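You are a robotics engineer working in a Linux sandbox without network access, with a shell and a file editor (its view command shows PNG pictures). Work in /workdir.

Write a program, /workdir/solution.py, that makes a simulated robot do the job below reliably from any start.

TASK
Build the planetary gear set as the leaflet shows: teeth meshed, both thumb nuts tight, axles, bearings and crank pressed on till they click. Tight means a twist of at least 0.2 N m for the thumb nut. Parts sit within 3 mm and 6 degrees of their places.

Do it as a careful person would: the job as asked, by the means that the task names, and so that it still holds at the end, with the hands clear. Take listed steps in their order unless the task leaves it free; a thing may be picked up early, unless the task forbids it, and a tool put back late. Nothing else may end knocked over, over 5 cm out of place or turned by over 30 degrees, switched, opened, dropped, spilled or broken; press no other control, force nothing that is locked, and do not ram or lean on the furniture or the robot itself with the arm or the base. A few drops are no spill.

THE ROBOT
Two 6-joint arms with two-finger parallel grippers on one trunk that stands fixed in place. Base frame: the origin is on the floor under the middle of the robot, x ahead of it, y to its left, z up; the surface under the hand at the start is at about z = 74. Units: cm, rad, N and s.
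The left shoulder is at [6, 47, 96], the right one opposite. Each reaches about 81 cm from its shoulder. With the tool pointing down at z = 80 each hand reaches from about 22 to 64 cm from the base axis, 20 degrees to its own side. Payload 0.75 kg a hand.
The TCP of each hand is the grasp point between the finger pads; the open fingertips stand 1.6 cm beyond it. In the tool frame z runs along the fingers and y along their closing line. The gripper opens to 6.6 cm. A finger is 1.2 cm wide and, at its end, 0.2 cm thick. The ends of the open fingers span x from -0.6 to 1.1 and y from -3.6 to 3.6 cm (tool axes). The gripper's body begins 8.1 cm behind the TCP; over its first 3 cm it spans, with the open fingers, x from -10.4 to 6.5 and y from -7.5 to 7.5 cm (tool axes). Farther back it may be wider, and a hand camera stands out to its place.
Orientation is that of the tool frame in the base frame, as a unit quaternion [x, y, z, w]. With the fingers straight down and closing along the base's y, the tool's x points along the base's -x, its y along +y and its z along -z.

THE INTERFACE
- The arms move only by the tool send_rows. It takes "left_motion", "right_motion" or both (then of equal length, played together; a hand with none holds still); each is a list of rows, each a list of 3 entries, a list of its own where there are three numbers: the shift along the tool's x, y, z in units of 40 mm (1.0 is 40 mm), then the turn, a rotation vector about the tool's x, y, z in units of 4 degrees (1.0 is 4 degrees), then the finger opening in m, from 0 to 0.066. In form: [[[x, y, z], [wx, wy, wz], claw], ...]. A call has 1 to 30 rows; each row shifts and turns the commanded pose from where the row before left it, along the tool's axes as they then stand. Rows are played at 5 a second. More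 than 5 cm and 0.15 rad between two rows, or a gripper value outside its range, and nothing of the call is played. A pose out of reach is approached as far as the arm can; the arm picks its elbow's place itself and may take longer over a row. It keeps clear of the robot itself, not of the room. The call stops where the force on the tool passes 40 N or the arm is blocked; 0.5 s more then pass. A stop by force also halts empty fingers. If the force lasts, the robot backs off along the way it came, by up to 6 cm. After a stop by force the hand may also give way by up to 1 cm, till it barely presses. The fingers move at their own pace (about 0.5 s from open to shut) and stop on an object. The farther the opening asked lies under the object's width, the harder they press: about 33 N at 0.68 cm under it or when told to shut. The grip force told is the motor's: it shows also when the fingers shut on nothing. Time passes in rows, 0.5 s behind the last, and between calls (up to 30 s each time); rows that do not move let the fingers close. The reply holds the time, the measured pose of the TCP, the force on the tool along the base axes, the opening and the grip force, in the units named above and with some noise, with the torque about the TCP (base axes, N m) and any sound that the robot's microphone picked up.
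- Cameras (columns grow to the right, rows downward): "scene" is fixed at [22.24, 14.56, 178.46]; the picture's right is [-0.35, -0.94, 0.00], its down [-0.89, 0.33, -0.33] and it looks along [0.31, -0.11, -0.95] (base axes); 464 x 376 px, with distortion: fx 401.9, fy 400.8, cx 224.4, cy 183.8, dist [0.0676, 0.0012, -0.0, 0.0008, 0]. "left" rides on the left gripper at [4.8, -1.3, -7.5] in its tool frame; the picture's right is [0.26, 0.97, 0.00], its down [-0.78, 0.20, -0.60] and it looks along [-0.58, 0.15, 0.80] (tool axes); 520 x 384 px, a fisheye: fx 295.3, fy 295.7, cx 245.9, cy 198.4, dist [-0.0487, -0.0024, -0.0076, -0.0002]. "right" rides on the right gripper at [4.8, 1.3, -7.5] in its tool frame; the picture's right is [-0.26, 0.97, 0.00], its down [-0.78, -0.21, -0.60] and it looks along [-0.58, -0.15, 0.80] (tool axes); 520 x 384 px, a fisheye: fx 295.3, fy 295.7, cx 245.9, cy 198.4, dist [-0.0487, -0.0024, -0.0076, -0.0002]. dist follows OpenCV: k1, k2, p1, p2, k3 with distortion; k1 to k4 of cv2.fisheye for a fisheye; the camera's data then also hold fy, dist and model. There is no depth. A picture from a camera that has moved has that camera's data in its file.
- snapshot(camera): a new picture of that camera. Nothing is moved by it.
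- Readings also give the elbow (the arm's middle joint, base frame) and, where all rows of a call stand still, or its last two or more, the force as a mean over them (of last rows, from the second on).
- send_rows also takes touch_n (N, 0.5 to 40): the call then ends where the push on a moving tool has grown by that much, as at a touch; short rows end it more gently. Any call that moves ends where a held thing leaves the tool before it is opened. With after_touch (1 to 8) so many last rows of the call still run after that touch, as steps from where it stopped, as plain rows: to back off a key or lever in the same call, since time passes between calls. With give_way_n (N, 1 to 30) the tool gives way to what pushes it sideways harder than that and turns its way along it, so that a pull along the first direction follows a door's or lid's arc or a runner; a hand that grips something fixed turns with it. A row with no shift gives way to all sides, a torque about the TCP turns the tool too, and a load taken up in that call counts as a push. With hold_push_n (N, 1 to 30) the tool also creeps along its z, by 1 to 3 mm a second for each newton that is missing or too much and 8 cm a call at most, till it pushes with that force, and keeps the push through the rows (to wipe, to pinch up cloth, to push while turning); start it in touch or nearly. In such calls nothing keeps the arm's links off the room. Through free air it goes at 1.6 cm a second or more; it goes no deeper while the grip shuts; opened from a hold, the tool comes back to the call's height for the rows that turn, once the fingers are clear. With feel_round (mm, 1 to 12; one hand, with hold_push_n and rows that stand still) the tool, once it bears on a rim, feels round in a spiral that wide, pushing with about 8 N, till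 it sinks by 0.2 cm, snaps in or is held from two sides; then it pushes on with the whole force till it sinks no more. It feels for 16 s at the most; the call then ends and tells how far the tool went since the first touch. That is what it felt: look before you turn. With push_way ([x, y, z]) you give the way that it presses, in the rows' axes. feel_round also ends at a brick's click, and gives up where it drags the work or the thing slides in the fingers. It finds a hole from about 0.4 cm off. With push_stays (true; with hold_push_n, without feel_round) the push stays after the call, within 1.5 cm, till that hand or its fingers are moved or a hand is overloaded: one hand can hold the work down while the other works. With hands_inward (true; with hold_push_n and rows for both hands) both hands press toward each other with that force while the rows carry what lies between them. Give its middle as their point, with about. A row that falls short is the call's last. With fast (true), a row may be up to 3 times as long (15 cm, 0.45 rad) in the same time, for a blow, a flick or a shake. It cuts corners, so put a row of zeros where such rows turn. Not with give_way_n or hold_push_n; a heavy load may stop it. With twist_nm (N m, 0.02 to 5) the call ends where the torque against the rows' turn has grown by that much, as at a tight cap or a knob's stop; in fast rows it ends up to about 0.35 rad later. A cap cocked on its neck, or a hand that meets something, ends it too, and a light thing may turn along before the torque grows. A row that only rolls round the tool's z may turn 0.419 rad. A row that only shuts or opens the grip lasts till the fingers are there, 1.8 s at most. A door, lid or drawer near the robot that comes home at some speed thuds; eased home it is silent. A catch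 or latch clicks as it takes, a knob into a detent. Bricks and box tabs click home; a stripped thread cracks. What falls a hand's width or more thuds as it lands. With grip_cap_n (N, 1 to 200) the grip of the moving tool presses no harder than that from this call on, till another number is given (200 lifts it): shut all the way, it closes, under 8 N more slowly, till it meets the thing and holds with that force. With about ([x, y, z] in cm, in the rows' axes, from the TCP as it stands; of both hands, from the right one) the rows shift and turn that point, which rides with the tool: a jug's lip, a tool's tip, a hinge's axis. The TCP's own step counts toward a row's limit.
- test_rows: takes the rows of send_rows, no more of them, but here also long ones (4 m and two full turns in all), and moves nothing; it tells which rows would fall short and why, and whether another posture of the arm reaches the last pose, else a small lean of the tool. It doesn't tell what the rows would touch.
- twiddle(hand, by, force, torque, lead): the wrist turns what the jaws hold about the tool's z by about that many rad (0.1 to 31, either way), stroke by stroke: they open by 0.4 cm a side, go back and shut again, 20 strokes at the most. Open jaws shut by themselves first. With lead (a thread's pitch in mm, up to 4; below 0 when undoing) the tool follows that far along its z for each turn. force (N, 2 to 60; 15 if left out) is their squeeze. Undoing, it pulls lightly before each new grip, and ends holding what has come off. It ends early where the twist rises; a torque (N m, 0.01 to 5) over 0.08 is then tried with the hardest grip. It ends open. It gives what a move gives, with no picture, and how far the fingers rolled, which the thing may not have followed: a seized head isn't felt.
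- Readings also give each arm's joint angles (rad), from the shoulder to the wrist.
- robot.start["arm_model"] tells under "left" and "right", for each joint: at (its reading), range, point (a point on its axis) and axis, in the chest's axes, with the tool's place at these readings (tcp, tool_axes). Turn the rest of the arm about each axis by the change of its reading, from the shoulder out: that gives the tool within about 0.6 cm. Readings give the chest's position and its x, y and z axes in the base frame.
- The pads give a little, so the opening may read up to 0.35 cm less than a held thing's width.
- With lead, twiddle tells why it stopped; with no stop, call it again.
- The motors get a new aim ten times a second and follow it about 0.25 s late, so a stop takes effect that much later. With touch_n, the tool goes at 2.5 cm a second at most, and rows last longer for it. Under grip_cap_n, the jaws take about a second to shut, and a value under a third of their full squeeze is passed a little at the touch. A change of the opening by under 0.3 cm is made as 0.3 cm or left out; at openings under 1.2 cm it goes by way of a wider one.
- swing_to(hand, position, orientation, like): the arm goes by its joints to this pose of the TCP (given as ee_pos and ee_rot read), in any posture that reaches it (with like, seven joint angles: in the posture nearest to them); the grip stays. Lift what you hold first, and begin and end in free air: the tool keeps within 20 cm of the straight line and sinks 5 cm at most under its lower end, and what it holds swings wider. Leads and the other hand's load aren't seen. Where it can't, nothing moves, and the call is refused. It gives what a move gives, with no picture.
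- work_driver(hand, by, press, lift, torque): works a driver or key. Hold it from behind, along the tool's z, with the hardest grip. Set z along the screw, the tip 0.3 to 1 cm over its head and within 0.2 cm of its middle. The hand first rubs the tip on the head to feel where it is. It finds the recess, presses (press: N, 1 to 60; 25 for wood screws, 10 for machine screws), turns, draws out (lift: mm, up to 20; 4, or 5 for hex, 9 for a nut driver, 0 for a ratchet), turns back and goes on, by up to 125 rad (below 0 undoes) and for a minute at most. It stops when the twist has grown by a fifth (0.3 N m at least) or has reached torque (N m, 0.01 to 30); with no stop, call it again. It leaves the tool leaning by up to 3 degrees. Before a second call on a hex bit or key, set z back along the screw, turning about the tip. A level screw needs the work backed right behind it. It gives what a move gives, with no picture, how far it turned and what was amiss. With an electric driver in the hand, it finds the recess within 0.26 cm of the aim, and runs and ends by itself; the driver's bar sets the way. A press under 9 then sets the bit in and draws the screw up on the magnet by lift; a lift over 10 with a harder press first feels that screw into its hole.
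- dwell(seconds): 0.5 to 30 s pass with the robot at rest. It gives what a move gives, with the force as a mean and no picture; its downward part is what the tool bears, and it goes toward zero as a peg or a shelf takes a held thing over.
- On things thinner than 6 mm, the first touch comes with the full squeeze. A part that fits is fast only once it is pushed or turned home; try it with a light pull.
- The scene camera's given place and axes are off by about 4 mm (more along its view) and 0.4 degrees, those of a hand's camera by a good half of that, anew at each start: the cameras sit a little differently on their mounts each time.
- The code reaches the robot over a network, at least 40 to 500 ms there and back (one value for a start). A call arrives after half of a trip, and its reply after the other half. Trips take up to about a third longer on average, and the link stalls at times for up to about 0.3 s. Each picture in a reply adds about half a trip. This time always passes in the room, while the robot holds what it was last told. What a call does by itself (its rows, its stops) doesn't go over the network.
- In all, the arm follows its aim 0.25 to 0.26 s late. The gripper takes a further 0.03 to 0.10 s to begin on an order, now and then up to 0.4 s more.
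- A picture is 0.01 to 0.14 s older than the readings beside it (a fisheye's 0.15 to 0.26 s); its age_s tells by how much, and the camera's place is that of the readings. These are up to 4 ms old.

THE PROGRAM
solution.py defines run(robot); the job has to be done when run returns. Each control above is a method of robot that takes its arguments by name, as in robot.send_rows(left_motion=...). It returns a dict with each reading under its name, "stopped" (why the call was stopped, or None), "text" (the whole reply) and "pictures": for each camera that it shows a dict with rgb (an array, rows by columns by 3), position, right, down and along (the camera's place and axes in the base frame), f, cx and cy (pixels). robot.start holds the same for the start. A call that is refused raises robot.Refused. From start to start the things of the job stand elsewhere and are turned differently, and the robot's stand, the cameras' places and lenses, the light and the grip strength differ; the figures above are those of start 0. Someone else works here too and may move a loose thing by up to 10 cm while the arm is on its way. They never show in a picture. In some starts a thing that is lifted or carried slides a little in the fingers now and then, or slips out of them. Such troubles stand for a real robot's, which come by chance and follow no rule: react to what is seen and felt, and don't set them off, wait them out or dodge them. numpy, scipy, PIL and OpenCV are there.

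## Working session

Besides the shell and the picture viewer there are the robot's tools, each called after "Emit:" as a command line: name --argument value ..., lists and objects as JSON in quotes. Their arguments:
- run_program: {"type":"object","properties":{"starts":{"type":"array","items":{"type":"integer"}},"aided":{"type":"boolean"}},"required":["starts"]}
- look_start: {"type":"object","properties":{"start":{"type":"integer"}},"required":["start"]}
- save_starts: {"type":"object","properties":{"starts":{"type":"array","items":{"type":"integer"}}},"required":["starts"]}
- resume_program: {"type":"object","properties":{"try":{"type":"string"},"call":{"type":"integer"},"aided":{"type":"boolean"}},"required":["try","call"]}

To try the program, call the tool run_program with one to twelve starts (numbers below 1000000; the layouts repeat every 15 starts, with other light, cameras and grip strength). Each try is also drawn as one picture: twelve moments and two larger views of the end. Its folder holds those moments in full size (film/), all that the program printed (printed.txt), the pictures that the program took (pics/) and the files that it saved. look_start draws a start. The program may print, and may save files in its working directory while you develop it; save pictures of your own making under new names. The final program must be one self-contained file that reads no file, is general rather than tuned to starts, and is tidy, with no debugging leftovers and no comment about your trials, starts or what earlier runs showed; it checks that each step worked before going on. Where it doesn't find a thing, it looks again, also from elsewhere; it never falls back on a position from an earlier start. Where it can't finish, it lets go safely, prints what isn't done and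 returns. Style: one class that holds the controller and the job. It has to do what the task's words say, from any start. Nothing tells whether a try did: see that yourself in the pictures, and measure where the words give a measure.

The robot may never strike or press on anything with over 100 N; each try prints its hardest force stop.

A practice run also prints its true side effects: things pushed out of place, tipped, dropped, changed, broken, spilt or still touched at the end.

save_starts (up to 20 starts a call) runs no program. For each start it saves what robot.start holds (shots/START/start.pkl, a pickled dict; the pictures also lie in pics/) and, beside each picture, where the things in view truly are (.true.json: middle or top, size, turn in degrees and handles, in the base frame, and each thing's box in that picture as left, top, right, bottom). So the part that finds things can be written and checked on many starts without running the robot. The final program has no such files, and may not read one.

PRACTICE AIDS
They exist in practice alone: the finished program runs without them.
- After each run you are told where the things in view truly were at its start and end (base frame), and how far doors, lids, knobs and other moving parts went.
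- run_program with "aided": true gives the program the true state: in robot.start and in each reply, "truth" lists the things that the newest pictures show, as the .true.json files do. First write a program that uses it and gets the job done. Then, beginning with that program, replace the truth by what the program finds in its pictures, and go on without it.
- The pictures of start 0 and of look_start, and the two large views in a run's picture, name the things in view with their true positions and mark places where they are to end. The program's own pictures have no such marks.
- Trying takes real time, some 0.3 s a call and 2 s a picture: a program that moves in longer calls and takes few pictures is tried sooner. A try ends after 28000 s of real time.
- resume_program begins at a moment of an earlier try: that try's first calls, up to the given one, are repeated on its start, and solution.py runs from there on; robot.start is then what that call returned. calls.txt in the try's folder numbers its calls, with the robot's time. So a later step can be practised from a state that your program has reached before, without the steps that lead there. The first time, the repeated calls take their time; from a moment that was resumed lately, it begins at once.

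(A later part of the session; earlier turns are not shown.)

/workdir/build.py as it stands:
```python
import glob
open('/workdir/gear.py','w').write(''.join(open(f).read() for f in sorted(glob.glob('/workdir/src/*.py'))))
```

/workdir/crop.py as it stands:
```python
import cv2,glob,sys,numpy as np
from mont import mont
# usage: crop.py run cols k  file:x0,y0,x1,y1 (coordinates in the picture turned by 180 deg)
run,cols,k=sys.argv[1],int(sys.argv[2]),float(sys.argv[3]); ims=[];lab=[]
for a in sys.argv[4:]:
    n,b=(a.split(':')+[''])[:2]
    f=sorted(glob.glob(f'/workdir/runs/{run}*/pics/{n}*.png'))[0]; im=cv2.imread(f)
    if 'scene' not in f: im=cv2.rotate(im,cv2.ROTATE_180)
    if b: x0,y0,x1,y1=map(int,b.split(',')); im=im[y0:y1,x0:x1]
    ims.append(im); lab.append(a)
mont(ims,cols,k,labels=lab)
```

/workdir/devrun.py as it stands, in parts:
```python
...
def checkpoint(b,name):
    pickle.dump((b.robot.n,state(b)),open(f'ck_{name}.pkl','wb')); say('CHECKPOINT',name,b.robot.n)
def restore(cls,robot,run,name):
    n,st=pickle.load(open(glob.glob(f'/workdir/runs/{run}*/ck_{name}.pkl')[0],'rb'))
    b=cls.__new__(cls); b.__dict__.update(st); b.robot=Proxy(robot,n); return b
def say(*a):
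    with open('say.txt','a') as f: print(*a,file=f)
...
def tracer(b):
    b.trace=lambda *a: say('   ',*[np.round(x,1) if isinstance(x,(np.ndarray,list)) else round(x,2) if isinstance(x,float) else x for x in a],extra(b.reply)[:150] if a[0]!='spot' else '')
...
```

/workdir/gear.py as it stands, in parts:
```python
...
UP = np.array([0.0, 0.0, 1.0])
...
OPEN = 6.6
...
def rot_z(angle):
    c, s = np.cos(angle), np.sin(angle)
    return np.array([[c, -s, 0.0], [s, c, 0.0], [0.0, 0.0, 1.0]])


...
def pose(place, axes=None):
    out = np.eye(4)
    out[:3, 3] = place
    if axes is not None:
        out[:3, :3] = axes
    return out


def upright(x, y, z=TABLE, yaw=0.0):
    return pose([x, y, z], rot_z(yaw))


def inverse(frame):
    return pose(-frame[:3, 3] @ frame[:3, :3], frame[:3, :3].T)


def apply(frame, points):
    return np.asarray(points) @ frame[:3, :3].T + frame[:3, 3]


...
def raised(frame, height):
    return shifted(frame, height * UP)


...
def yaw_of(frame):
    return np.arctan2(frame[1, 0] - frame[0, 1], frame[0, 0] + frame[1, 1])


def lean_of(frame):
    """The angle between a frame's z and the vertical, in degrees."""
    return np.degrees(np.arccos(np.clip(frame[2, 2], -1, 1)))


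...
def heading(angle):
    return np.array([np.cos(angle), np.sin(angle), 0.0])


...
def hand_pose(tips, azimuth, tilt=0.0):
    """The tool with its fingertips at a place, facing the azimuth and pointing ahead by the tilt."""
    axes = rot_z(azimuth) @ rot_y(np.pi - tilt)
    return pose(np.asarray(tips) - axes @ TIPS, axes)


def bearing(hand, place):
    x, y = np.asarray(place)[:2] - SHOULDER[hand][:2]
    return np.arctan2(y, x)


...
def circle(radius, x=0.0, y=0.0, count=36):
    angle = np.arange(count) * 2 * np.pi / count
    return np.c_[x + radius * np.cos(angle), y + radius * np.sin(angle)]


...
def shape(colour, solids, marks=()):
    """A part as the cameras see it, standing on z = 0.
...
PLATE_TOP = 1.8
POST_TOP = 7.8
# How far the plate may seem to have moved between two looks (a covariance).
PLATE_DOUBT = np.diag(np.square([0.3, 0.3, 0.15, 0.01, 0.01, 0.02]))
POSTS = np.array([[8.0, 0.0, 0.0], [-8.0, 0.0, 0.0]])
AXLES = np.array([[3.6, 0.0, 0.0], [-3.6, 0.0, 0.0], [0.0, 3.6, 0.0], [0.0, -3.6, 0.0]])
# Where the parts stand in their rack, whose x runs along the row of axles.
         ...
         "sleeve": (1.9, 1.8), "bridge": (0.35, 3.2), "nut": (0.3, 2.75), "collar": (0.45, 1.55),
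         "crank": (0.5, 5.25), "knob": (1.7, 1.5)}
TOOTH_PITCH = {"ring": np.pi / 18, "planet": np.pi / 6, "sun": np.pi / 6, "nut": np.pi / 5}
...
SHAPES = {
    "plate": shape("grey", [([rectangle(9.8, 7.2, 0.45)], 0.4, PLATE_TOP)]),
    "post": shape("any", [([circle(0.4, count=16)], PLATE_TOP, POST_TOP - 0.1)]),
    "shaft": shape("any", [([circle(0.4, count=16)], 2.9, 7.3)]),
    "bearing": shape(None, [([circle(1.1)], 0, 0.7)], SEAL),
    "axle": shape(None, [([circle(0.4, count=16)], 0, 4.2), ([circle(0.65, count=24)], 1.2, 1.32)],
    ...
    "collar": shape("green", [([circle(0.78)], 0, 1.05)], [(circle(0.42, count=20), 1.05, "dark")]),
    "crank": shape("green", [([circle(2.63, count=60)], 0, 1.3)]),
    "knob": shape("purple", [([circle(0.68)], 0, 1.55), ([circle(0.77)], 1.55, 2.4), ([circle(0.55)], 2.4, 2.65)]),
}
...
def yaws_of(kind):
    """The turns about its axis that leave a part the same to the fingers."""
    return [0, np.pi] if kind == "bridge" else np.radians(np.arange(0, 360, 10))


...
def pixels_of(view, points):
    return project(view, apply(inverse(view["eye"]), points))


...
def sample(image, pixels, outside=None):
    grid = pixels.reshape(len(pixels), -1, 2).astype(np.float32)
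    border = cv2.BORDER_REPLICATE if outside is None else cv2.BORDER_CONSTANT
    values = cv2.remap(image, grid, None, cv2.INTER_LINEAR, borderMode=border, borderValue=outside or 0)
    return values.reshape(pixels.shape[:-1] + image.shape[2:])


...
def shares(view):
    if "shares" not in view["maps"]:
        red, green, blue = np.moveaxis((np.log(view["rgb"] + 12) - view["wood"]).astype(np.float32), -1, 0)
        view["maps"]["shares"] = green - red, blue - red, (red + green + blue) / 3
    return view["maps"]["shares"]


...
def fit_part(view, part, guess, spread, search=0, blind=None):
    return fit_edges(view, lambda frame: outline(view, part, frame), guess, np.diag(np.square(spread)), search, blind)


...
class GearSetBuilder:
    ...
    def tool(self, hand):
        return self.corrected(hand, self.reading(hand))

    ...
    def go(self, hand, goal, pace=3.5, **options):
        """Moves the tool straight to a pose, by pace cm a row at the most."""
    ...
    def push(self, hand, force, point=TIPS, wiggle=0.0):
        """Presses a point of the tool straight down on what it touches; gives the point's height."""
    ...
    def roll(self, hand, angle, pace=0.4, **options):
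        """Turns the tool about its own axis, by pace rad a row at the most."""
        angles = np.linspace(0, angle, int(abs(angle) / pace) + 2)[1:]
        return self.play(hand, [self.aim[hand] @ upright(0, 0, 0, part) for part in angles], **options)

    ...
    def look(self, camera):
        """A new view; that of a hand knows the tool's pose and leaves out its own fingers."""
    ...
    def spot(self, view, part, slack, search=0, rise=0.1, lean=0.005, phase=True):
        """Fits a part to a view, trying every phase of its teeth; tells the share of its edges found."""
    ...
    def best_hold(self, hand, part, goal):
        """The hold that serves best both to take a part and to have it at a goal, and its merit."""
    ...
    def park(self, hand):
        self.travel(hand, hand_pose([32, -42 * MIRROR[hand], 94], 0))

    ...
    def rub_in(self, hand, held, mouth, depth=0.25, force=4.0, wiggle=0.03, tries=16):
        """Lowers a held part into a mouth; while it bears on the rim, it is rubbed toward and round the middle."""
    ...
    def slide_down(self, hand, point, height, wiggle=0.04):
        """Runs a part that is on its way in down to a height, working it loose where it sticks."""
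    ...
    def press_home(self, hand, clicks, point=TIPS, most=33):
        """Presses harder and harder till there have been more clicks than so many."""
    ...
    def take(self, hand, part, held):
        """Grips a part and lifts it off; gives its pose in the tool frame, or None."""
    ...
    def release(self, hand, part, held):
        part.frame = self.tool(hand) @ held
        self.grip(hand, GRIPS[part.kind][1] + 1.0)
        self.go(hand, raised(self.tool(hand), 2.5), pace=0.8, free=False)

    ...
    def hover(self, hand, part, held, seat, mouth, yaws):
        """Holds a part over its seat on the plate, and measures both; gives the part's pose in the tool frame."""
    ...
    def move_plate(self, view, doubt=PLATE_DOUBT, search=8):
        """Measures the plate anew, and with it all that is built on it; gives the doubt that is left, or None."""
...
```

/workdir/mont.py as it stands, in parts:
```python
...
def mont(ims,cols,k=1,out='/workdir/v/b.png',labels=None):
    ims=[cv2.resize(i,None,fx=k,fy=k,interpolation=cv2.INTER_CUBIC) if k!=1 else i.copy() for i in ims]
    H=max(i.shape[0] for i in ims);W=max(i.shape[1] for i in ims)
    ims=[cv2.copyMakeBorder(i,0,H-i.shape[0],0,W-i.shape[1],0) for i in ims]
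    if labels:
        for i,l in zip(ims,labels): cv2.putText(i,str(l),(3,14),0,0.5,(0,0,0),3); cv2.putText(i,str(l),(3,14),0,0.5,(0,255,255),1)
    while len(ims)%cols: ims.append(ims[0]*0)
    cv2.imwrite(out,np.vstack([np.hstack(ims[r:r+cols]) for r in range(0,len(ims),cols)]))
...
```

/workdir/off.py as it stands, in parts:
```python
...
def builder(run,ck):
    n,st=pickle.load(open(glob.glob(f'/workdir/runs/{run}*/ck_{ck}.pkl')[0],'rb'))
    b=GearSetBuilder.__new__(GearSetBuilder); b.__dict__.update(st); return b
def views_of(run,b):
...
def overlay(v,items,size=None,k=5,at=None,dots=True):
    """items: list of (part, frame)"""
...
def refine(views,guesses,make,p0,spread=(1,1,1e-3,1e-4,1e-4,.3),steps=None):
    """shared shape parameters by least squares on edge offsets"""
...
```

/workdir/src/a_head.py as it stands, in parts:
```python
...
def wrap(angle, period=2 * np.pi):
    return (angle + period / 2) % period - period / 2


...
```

```bash
cd /workdir; cat > solution.py <<'E'
import sys; sys.path.insert(0,'/workdir')
from gear import *
from devrun import *
def run(robot):
    b=restore(GearSetBuilder,robot,'028','nutdown'); tracer(b); of=lambda k:[p for p in b.parts if p.kind==k and not p.built]
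    h='right'; p=of('nut')[0]; k=0; held=b.held; pt=np.array([0,0,held[2,3]])
    b.push(h,10,pt)
    for i in range(10):
        b.roll(h,.05,rest=2); say(b.reply[h+'_ft_torque'])
        if b.reply[h+'_ft_torque'][2]>.38: break
    b.push(h,0,pt); b.release(h,p,held); p.frame=b.plate.frame@pose(POSTS[0]+[0,0,6.2]); p.built=True
    p=of('collar')[0]; seat=pose([0,0,6.3]); held,merit=b.best_hold(h,p,b.plate.frame@seat); say('collar',merit,lean_of(held))
    held=b.take(h,p,held); held=b.hover(h,p,held,seat,8.7,yaws_of(p.kind)); pt=held[:3,3]; say(pt)
    yaw=yaw_of(inverse(b.plate.frame)@p.frame); at=lambda z:b.plate.frame@upright(0,0,z,yaw)
    assert b.rub_in(h,held,at(8.7),depth=.3); say(b.slide_down(h,pt,at(6.3)[2,3])); b.push(h,4,pt); say('foot',apply(inverse(b.plate.frame)@b.tool(h),pt)); b.push(h,0,pt); b.release(h,p,held); p.built=True; p.frame=at(6.3)
    b.claw[h]=OPEN; b.go(h,raised(b.tool(h),2)); v=b.look(h); b.move_plate(v); b.spot(v,p,.1,3,rise=.4); say((inverse(b.plate.frame)@p.frame)[:3,3]); checkpoint(b,'collar')
    p=of('crank')[0]; seat=pose([0,0,7.4]); held,merit=b.best_hold(h,p,b.plate.frame@seat); say('crank',merit,lean_of(held))
    held=b.take(h,p,held); held=b.hover(h,p,held,seat,8.7,yaws_of(p.kind)); pt=held[:3,3]; say(pt); b.held=held; checkpoint(b,'crankheld')
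    yaw=yaw_of(inverse(b.plate.frame)@p.frame); clicks=b.clicks
    ok=b.rub_in(h,held,at(8.7),depth=.3); say(ok); b.look(h)
    if ok:
        say(b.slide_down(h,pt,at(7.4)[2,3])); say(b.press_home(h,clicks,pt,26)); say('foot',apply(inverse(b.plate.frame)@b.tool(h),pt)); b.release(h,p,held); b.look(h); checkpoint(b,'crank')
        c=at(9)[:3,3]
        for da in (-.8,0,.8):
            az=bearing(h,c)+da
            b.go(h,hand_pose(c+[0,0,2]-5*heading(az),az)); b.look(h)
E
```

```text
(no output)
```

Emit:
resume_program --try "028_start2" --call 817

```text
start 2: the program ran to its end; ended at 1685 s after 86 calls; force stops 0; side effects: none; picture: runs/030_start2/film.png
truly, at the start (base frame, cm): gear set base middle [50.0, -13.8, 77.9], turned -110.0 degrees; planet gear middle [37.4, 21.2, 75.3], turned -95.0 degrees; planet gear middle [45.0, 30.6, 75.3], turned -100.0 degrees; planet gear middle [47.0, 20.1, 75.3], turned -78.0 degrees; planet gear middle [52.9, 29.1, 75.3], turned -85.0 degrees; ring gear middle [49.7, 7.8, 74.7], turned -100.0 degrees; sun gear middle [61.5, -37.0, 78.5], turned -102.0 degrees; bridge bar middle [64.1, 15.4, 74.5], turned -81.0 degrees; spacer sleeve middle [63.4, -18.9, 75.7], turned -90.0 degrees; spacer sleeve middle [52.9, -38.1, 75.7], turned -95.0 degrees; shaft collar middle [46.3, -31.9, 74.5], turned -112.0 degrees; planet axle middle [66.3, -36.5, 76.3], turned -102.0 degrees; planet axle middle [65.4, -40.6, 76.3], turned -102.0 degrees; planet axle middle [64.6, -44.7, 76.3], turned -102.0 degrees; planet axle middle [63.8, -48.8, 76.3], turned -102.0 degrees; ball bearing middle [60.3, -42.9, 76.5], turned -102.0 degrees
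truly, at the end (base frame, cm): gear set base middle [49.8, -14.0, 77.9], turned -112.0 degrees; planet gear middle [48.5, -17.3, 77.2], turned -130.0 degrees; planet gear middle [51.1, -10.6, 77.2], turned -159.0 degrees; planet gear middle [53.2, -15.3, 77.2], turned -98.0 degrees; planet gear middle [46.4, -12.6, 77.2], turned -130.0 degrees; ring gear middle [49.8, -13.9, 76.5], turned -107.0 degrees; sun gear middle [49.8, -14.0, 79.0], turned -125.0 degrees; bridge bar middle [49.9, -14.0, 79.7], turned 68.0 degrees; spacer sleeve middle [52.8, -6.5, 77.5], turned -77.0 degrees; planet axle middle [46.5, -12.6, 76.7], turned -67.0 degrees; planet axle middle [53.2, -15.3, 76.7], turned -31.0 degrees; thumb nut middle [46.9, -21.4, 80.9], turned -126.0 degrees; thumb nut middle [39.4, -36.9, 74.7], turned -104.0 degrees; crank wheel middle [49.8, -14.0, 82.7], turned -57.0 degrees; crank grip middle [48.5, -37.4, 75.4], turned -75.0 degrees; axle holder middle [62.3, -42.3, 75.3], turned -101.0 degrees
```

```bash
cd /workdir && cat runs/030_start2/say.txt; python3 mont.py 030 4 0.8 1:
```

```text
[0.02, 0.16, 0.2]
[0.03, -0.08, 0.3]
[-0.01, -0.09, 0.36]
[-0.05, 0.1, 0.36]
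[-0.03, 0.09, 0.44]
collar 7.996671716224942 180.0
    spot collar 1.0 68 [-6.8 -2.1 -0.1] [-0.1 -0.2 -0. ] 
    spot collar 0.99 67 [-0.4 -0.9  0.4] [ 0.1 -0.1 -0. ] 
    gripped [-0.1  0.1  0.4] 1.48 
    spot plate 0.9 150 [ 1.1  0.2 -0.4] [ 0.2  0.1 -0.5] [0.1 0.1 0.4] 
    spot collar 0.62 28 [ 0.1  0.  -0.1] [0.3 3.1 0. ] 
[ 0.41 -0.    2.11]
    rub [2.1 0.6 5.3] [0.4 2.9 0. ] [-1.5 -0.7  1.8] 
    rub [-0.4 -0.5  2.1] [-0.   3.5 -0. ] [-1.2 -3.   0.8] 
    rub [1.3 0.5 0.5] [ 0.2  3.2 -0.2] [0.9 0.8 1.7] 
    rub [-1.8  0.2 -2.6] [-0.3  3.9 -0. ] [-0.2 -0.6  2.5] 
    rub [-0.5 -0.  -7.5] [-0.3  3.8  0.1] [-0.3 -1.3  0.7] 
    slide [1.1 1.  6.7] [-1.5 -2.   3.5] 
    slide [1.2 0.8 0.9] [-1.6 -1.1  1.6] 
0.08767700504871812
foot [-0.01  0.09  6.08]
    spot plate 0.75 248 [ 0.4  0.3 -0.1] [-0.   0.1 -0.1] [0.1 0.1 0.4] 
    spot collar 0.51 35 [-1.1 -0.2  1.9] [ 0.1 -0.   0. ] 
[0.  0.  6.3]
CHECKPOINT collar 858
crank 7.979085676831134 180.0
    spot crank 0.99 75 [-4.1  0.2  0.6] [-0.  -0.1  0. ] 
    spot crank 0.74 56 [-0.7 -1.   1.5] [-0.  -0.1  0. ] 
    gripped [-0.1  0.1 -0.9] 5.26 
    spot plate 0.89 116 [ 0.  -0.3 -0.1] [ 0.2 -0.   0.1] [0.1 0.1 0.3] 
    spot crank 0.69 45 [-0.3 -0.9  0.2] [ 0.3 -0.5  0. ] 
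[ 0.34 -0.06  2.24]
CHECKPOINT crankheld 876
    rub [2.1 0.3 4.9] [-0.4 -0.9 -0.1] [-5.8 -5.   0.1] 
    rub [ 0.7 -0.6  3.8] [-0.6 -0.4  0. ] [0.8 0.9 0.9] 
    rub [-0.4 -0.2  1. ] [-1.  -0.1 -0.1] [0.2 0.3 0.9] 
    rub [ 0.4  0.4 -1.2] [-0.9 -0.2  0.1] [-4.4 -2.7  0.8] 
    rub [ 0.2 -0.2 -3.4] [-1.   0.  -0.1] [-3.  -1.7  0.8] 
True
    slide [0.8 0.6 1.6] [-1.2 -1.3  5.7] 
    slide [0.8 0.7 1.4] [-6.8 -4.5  6.3] 
0.13806640767194267
    press 8 81.57 [-0.9 -1.7 13. ] 6 
    press 14 81.57 [-6.8 -5.4 18.4] 6 
    press 20 81.55 [-1.6 -1.5 22.6] 6 
    press 26 81.44 [-6.9 -5.1 23.2] 7 heard: snap
True
foot [-0.09  0.05  7.45]
CHECKPOINT crank 894
12
```

View /workdir/v/b.png

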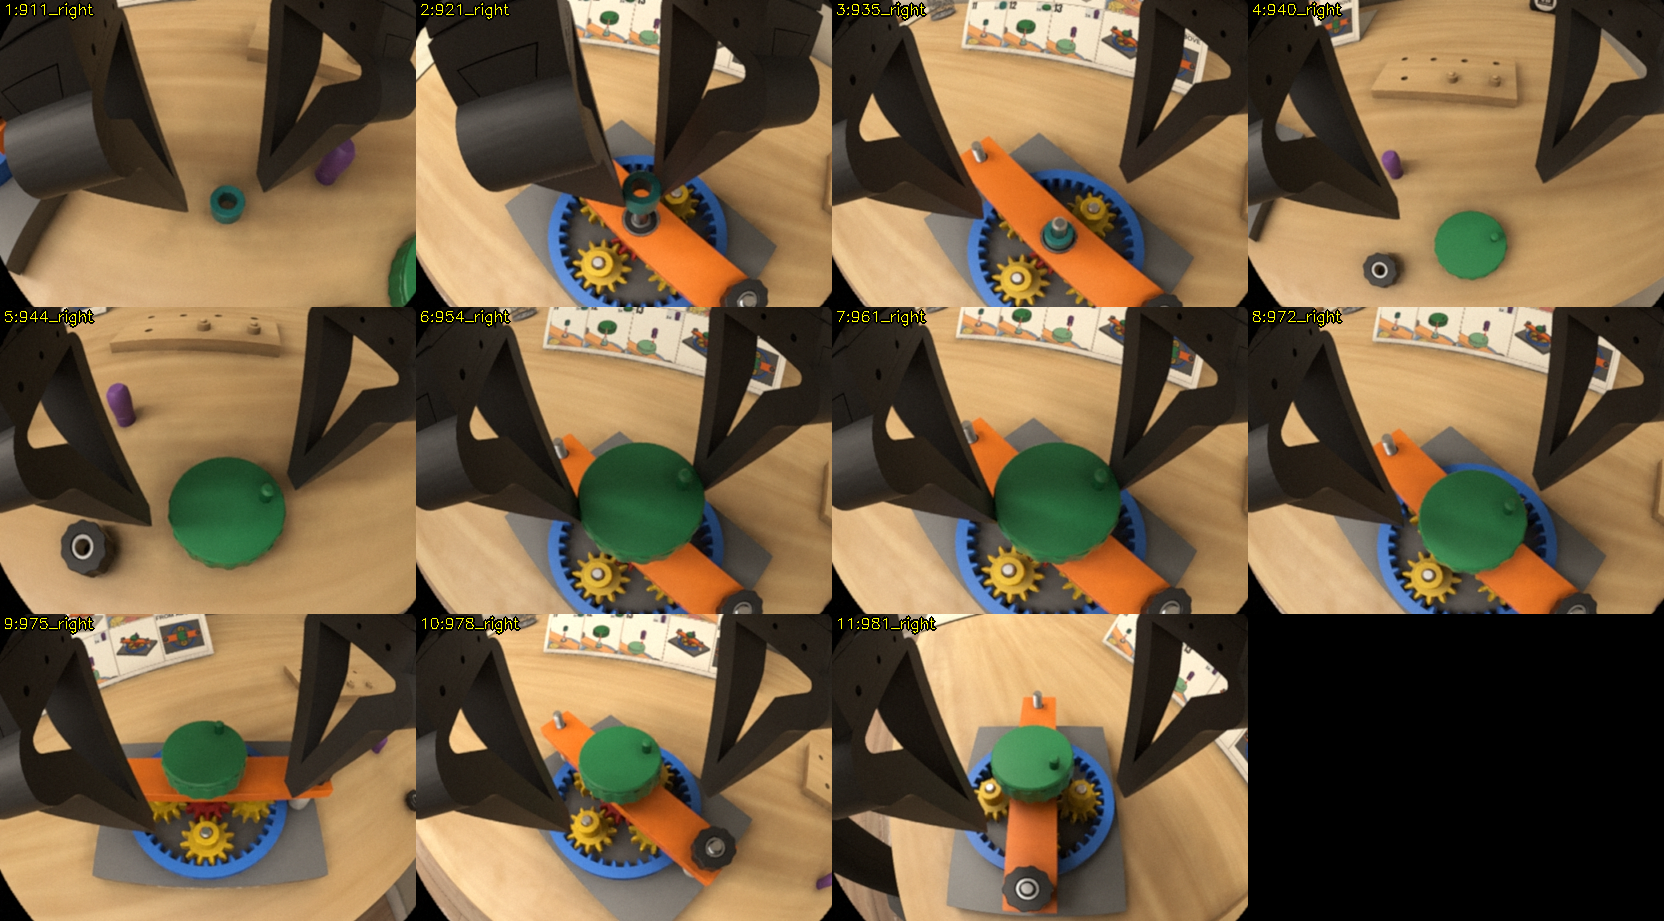

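```bash
cd /workdir; python3 crop.py 030 4 3 940:210,240,340,360 944:190,170,370,340 954:190,160,370,340 972:200,190,370,350 975:190,120,320,250 978:190,120,320,250 981:190,120,320,250 944:110,80,190,170
```

```text
(no output)
```

View /workdir/v/b.png

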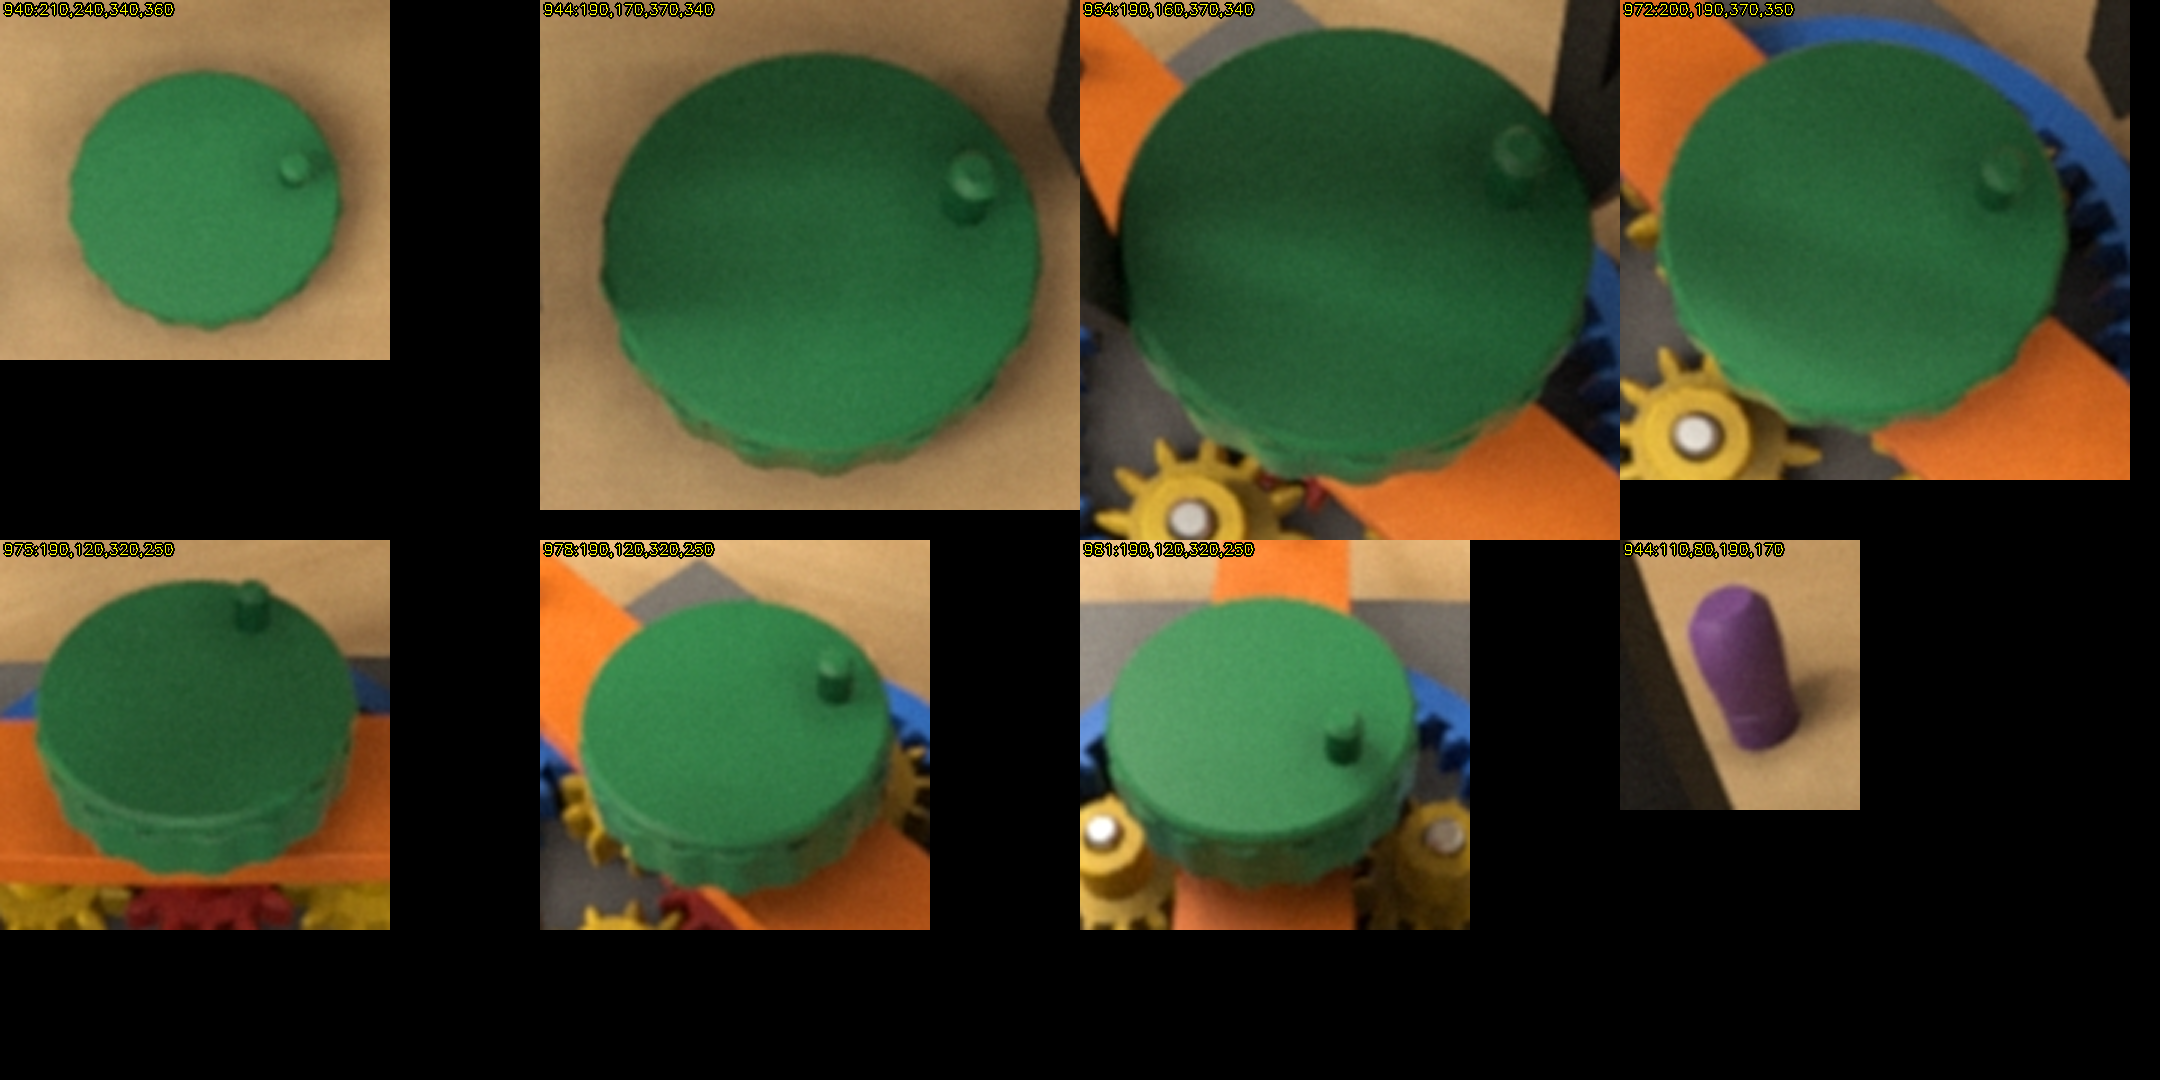

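```bash
cd /workdir && cat > crank.py <<'E'
from off import *
b=builder('030','crank'); V=views_of('030',b)
vs=[m() for m in V]; crank=[p for p in b.parts if p.kind=='crank'][0]
print(inverse(b.plate.frame)@crank.frame)
def make(p): return shape('green',[([circle(p[0],count=60)],p[1],p[2]),([circle(p[3],count=60)],p[2],p[4])])
views=[vs[4],vs[5]]+vs[8:]
gs=[upright(41.1,-43.8)]*2+[b.plate.frame@pose([0,0,7.5])]*4
for top in (1.5,1.6,1.7):
    p,fr,rs=refine(views,gs,lambda q:make([q[0],q[1],q[2],q[3],top]),[2.63,0.05,1.3,2.55],spread=(1,1,1e-3,1e-4,1e-4,1e-4))
    print(top,p,rs,[f[:2,3] for f in fr])
top=1.6
p,fr,rs=refine(views,gs,lambda q:make([q[0],q[1],q[2],q[3],top]),[2.63,0.05,1.3,2.55],spread=(1,1,1e-3,1e-4,1e-4,1e-4))
part=make([*p,top])
def score(v,f,R,r=.27):
    eye=apply(inverse(f),v['eye'][:3,3]); light=shares(v)[2]; out=[]
    for a in np.radians(np.arange(360)):
        c=R*heading(a); t=np.arctan2(*(eye-c)[1::-1])
        side=np.array([c+r*heading(t+d)+[0,0,top+z] for d in np.linspace(-1,1,5) for z in (.08,.2,.32)])
        rim=np.array([c+(r+.17)*heading(t+d)+[0,0,top] for d in np.linspace(-1.9,1.9,15)])
        out.append(sample(light,pixels_of(v,apply(f,rim))).mean()-sample(light,pixels_of(v,apply(f,side))).mean())
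    return np.array(out)
ims=[]
for v,f in zip(views,fr):
    S=np.array([score(v,f,R) for R in np.arange(1.6,2.11,.05)]); i,j=np.unravel_index(S.argmax(),S.shape)
    s=S[i]; print(1.6+.05*i,round(np.degrees(wrap(np.radians(j)+yaw_of(f))),1),S.max().round(2),np.roll(s,-j)[25:-25].max().round(2))
    peg=shape('any',[([circle(.27,count=16)],top,2.4)])
    ims.append(overlay(v,[(part,f),(peg,f@pose((1.6+.05*i)*heading(np.radians(j))))]))
mont(ims,3)
E
python3 crank.py
```

```text
[[-0.77 -0.64 -0.03 -0.09]
 [ 0.64 -0.77 -0.    0.05]
 [-0.02 -0.02  1.    7.45]
 [ 0.    0.    0.    1.  ]]
1.5 [2.63 0.19 1.46 2.6 ] [0.37 0.8  0.61 0.32 0.37 0.25] [array([ 40.66, -43.77]), array([ 40.63, -43.88]), array([ 49.3 , -14.18]), array([ 49.23, -14.32]), array([ 49.32, -14.24]), array([ 49.3 , -14.12])]
1.6 [2.61 0.32 1.55 2.58] [0.39 0.67 0.78 0.42 0.39 0.23] [array([ 40.64, -43.77]), array([ 40.59, -43.87]), array([ 49.28, -14.19]), array([ 49.16, -14.3 ]), array([ 49.26, -14.28]), array([ 49.28, -14.19])]
1.7 [2.6  0.46 1.63 2.57] [0.39 0.57 0.93 0.51 0.41 0.35] [array([ 40.63, -43.77]), array([ 40.55, -43.87]), array([ 49.25, -14.2 ]), array([ 49.08, -14.27]), array([ 49.2 , -14.31]), array([ 49.27, -14.26])]
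1.7000000000000002 -83.0 0.17 0.03
1.75 -84.0 0.32 0.12
1.75 -55.3 0.24 0.05
1.8 -55.3 0.32 0.02
1.75 -52.3 0.48 0.04
1.6500000000000001 -53.3 0.74 0.01
```

View /workdir/v/b.png

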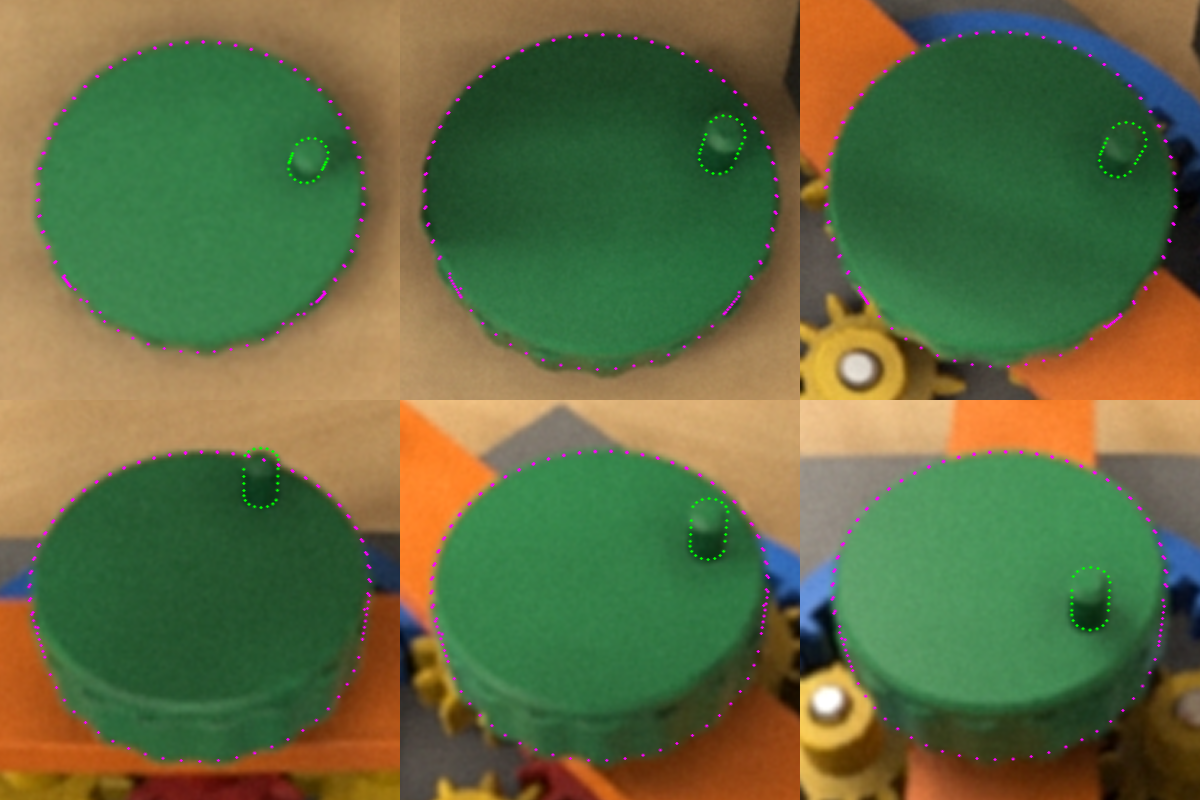

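```bash
cd /workdir && cat > knob.py <<'E'
from off import *
b=builder('030','crank'); V=views_of('030',b); W=views_of('026',b)
views=[V[1](),V[4](),V[5](),W[-3](),W[-1]()]
def make(p): return shape('purple',[([circle(p[0])],0.05,.5),([circle(p[1])],.5,1.3),([circle(p[2])],1.3,1.8),([circle(p[3])],1.8,p[4]),([circle(p[5])],p[4],p[6])])
gs=[upright(48.0,-37.6)]*5
p,fr,rs=refine(views,gs,make,[.68,.62,.72,.77,2.45,.5,2.75],spread=(1,1,1e-3,1e-4,1e-4,1e-4))
print(p,rs,[f[:2,3] for f in fr])
print([fit_part(v,make(p),f,[1,1,1e-3,1e-4,1e-4,1e-4])[1:3] for v,f in zip(views,fr)])
old=[fit_part(v,SHAPES['knob'],f,[1,1,1e-3,1e-4,1e-4,1e-4]) for v,f in zip(views,fr)]; print([(o[0][:2,3],round(o[1],2)) for o in old])
mont([overlay(v,[(make(p),f)]) for v,f in zip(views,fr)],5)
E
python3 knob.py
```

```text
[0.69 0.71 0.77 0.78 2.56 0.61 2.82] [0.19 0.26 0.35 0.17 0.16] [array([ 47.74, -37.84]), array([ 48.04, -37.53]), array([ 48.17, -37.52]), array([ 47.77, -37.79]), array([ 47.69, -37.65])]
[(np.float64(0.9818181818181818), 54), (np.float64(0.9393939393939394), 93), (np.float64(0.98), 98), (np.float64(0.9900990099009901), 100), (np.float64(0.9736842105263158), 111)]
[(array([ 47.78, -37.87]), np.float64(0.91)), (array([ 48.14, -37.47]), np.float64(0.99)), (array([ 48.16, -37.52]), np.float64(0.67)), (array([ 47.88, -37.85]), np.float64(1.0)), (array([ 47.73, -37.77]), np.float64(0.99))]
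```

View /workdir/v/b.png

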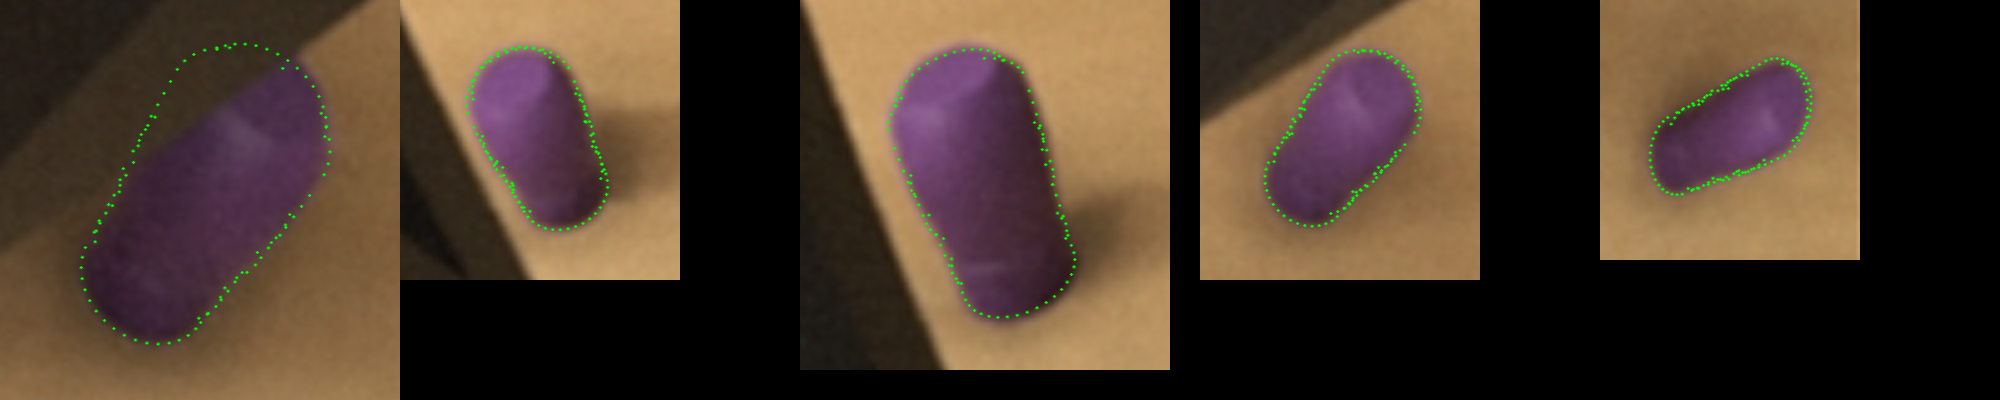

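```bash
cd /workdir && python3 - <<'E'
s=open('src/b_shapes.py').read()
s=s.replace('''shape("green", [([circle(2.63, count=60)], 0, 1.3)])''','''shape("green", [([circle(2.61, count=60)], 0.3, 1.6)])''')
s=s.replace('''[([circle(0.68)], 0, 1.55), ([circle(0.77)], 1.55, 2.4), ([circle(0.55)], 2.4, 2.65)]''','''[([circle(0.7)], 0.05, 1.3), ([circle(0.77)], 1.3, 2.55), ([circle(0.6)], 2.55, 2.8)]''')
s=s.replace('''"crank": (0.5, 5.25)''','''"crank": (0.55, 5.25)''')
s=s.replace('''POST_TOP = 7.8
''','''POST_TOP = 7.8
SHAFT_TOP = 8.7
# The foot of the crank's peg in the crank's frame.
PEG = np.array([1.72, 0.0, 1.6])
''')
open('src/b_shapes.py','w').write(s)
s=open('src/c_vision.py').read()
s+='''

def peg_turn(view, crank):
    """How far the peg is turned from the x of a crank's frame, and how clearly its dark side shows there."""
    eye = apply(inverse(crank), view["eye"][:3, 3])
    turns, scores = np.radians(np.arange(0, 360, 0.5)), []
    for angle in turns:
        foot = rot_z(angle) @ PEG
        facing = np.arctan2(eye[1] - foot[1], eye[0] - foot[0])
        side = [foot + 0.27 * heading(facing + off) + z * UP for off in np.linspace(-1, 1, 5) for z in (0.1, 0.2, 0.3)]
        disc = [foot + 0.44 * heading(facing + off) for off in np.linspace(-1.9, 1.9, 15)]
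        light = sample(shares(view)[2], pixels_of(view, apply(crank, [side, disc]))).mean(axis=1)
        scores.append(light[1] - light[0])
    return turns[np.argmax(scores)], max(scores)
'''
open('src/c_vision.py','w').write(s)
E
python3 build.py; cat > solution.py <<'E'
import sys; sys.path.insert(0,'/workdir')
from gear import *
from devrun import *
def run(robot):
    b=restore(GearSetBuilder,robot,'030','crank'); tracer(b); of=lambda k:[p for p in b.parts if p.kind==k and not p.built]
    h='right'; crank=of('crank')[0]; crank.built=True; crank.frame=b.plate.frame@pose([0,0,7.5]); c=apply(crank.frame,[0,0,1.6])
    for az in (bearing(h,c),-57/57.3):
        b.go(h,hand_pose(c+[0,0,2]-5*heading(az),az)); v=b.look(h); b.move_plate(v); b.spot(v,crank,.05,0,rise=.2); say((inverse(b.plate.frame)@crank.frame)[:3,3])
        t,s=peg_turn(v,crank.frame); crank.frame=crank.frame@upright(0,0,0,t); say('peg',np.degrees(yaw_of(crank.frame)),s)
    yaw=yaw_of(inverse(b.plate.frame)@crank.frame); seat=upright(0,0,7.5,yaw)@pose(PEG); crank.frame=b.plate.frame@upright(0,0,7.5,yaw)
    p=of('knob')[0]; held,merit=b.best_hold(h,p,b.plate.frame@seat); say('knob',merit,lean_of(held))
    held=b.take(h,p,held); held=b.hover(h,p,held,seat,9.9,yaws_of(p.kind)); pt=held[:3,3]; say(pt); b.held=held; checkpoint(b,'knobheld')
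    yaw=yaw_of(inverse(b.plate.frame)@p.frame); at=lambda z:b.plate.frame@upright(*seat[:2,3],z,yaw)
    ok=b.rub_in(h,held,at(9.9),depth=.3); say(ok); b.look(h)
    if ok:
        say(b.slide_down(h,pt,at(9.1)[2,3])); clicks=b.clicks
        for f in (4,8,12,16): b.push(h,f,pt); say(f,'foot',apply(inverse(b.plate.frame)@b.tool(h),pt),b.reply[h+'_force'],b.clicks)
        b.push(h,0,pt); b.release(h,p,held); b.claw[h]=OPEN; v=b.look(h)
        b.go(h,hand_pose(c+[0,0,3]-7*heading(az),az)); v=b.look(h); b.move_plate(v); b.spot(v,p,.1,3,rise=.4); say((inverse(b.plate.frame)@p.frame)[:3,3],seat[:3,3])
    b.park(h); b.look('scene')
E
```

```text
(no output)
```

Emit:
resume_program --try "030_start2" --call 894

```text
start 2: the program ran to its end; ended at 1758 s after 48 calls; force stops 0; side effects: none; picture: runs/031_start2/film.png
truly, at the start (base frame, cm): gear set base middle [50.0, -13.8, 77.9], turned -110.0 degrees; planet gear middle [37.4, 21.2, 75.3], turned -95.0 degrees; planet gear middle [45.0, 30.6, 75.3], turned -100.0 degrees; planet gear middle [47.0, 20.1, 75.3], turned -78.0 degrees; planet gear middle [52.9, 29.1, 75.3], turned -85.0 degrees; ring gear middle [49.7, 7.8, 74.7], turned -100.0 degrees; sun gear middle [61.5, -37.0, 78.5], turned -102.0 degrees; bridge bar middle [64.1, 15.4, 74.5], turned -81.0 degrees; spacer sleeve middle [63.4, -18.9, 75.7], turned -90.0 degrees; spacer sleeve middle [52.9, -38.1, 75.7], turned -95.0 degrees; shaft collar middle [46.3, -31.9, 74.5], turned -112.0 degrees; planet axle middle [66.3, -36.5, 76.3], turned -102.0 degrees; planet axle middle [65.4, -40.6, 76.3], turned -102.0 degrees; planet axle middle [64.6, -44.7, 76.3], turned -102.0 degrees; planet axle middle [63.8,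 -48.8, 76.3], turned -102.0 degrees; ball bearing middle [60.3, -42.9, 76.5], turned -102.0 degrees
truly, at the end (base frame, cm): gear set base middle [49.8, -14.0, 77.9], turned -112.0 degrees; planet gear middle [51.1, -10.6, 77.2], turned -158.0 degrees; planet gear middle [53.2, -15.3, 77.2], turned -98.0 degrees; planet gear middle [46.4, -12.6, 77.2], turned -129.0 degrees; ring gear middle [49.8, -13.9, 76.5], turned -107.0 degrees; sun gear middle [49.8, -14.0, 79.0], turned -124.0 degrees; bridge bar middle [49.9, -14.0, 79.7], turned 68.0 degrees; spacer sleeve middle [52.8, -6.5, 77.5], turned -77.0 degrees; thumb nut middle [46.9, -21.4, 80.9], turned -126.0 degrees; thumb nut middle [39.4, -36.9, 74.7], turned -104.0 degrees; crank wheel middle [49.8, -14.0, 82.7], turned -56.0 degrees; crank grip middle [50.8, -15.4, 84.5], turned -54.0 degrees; axle holder middle [62.3, -42.3, 75.3], turned -101.0 degrees
```

```bash
cd /workdir && cat runs/031_start2/say.txt; python3 mont.py 031 4 0.8 2:
```

```text
    spot plate 0.72 207 [-0.3 -0.7 -0.3] [ 0.1 -0.3  0. ] [0.2 0.1 0.3] 
    spot crank 0.92 70 [-0.1  0.2 -0.6] [ 0.1 -0.  -0. ] 
[-0.01 -0.02  7.44]
peg -52.244455589552686 0.47165096
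    spot plate 0.79 236 [-1.5 -0.4 -0.8] [-0.4  0.4 -0.1] [0.1 0.1 0.2] 
    spot crank 0.92 70 [-0.2 -0.  -0.4] [-0.1  0.   0. ] 
[-0.01 -0.03  7.39]
peg -59.391695458237784 0.18233532
knob 7.974811096253717 180.0
    spot knob 0.95 72 [-2.8 -0.9 -0.1] [ 0.  -0.1 -0. ] 
    spot knob 0.97 71 [-0.1 -0.6 -0.4] [ 0.1  0.  -0. ] 
    gripped [-0.9 -0.2 -0.2] 1.44 
    spot plate 0.8 128 [1.9 1.6 1.1] [-0.  -0.1  0.2] [0.2 0.1 0.6] 
    spot knob 0.93 40 [-0.3 -0.7 -0.1] [1.  0.7 0. ] 
[ 0.41 -0.04  3.41]
CHECKPOINT knobheld 917
    rub [2.9 0.6 8.3] [ 1.7 -1.1  0.2] [0.7 0.5 0.4] 
    rub [-0.5  0.6  3.3] [ 1.1 -0.2 -0. ] [-2.1 -2.6 -0.2] 
    rub [ 0.  -0.4  0.2] [ 1.2 -0.2 -0.1] [-3.1 -2.  -0.3] 
    rub [ 0.8  0.  -2.9] [ 1.3 -0.3  0.1] [0.9 1.4 0.9] 
    rub [-1.3  0.2 -2.9] [ 0.9  0.2 -0. ] [0.  0.8 1.6] 
    rub [ 1.3 -0.4 -3.5] [ 1.1 -0.2 -0. ] [1.7 0.9 3.7] 
True
    slide [1.6 0.3 4.1] [ 2.5  0.8 11.2] 
    slide [-0.1 -0.8 -1.5] [0.6 0.7 0.5] 
-0.14676686978231146
4 foot [1.02 1.57 8.87] [1.5, 1.5, 6.5] 7
8 foot [1.05 1.57 8.85] [-3.1, -2.2, 9.2] 7
12 foot [1.02 1.52 8.75] [-2.9, -1.8, 11.8] 8
16 foot [1.02 1.54 8.73] [-2.1, -2.5, 16.1] 8
    spot plate 0.71 190 [-1.2 -1.8 -1.4] [-0.4 -0.1 -0.2] [0.2 0.2 0.3] 
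    spot knob 1.0 55 [-1.9 -1.5  2. ] [-0. -0.  0.] 
[1.06 1.46 9.12] [1.04 1.37 9.1 ]
10
```

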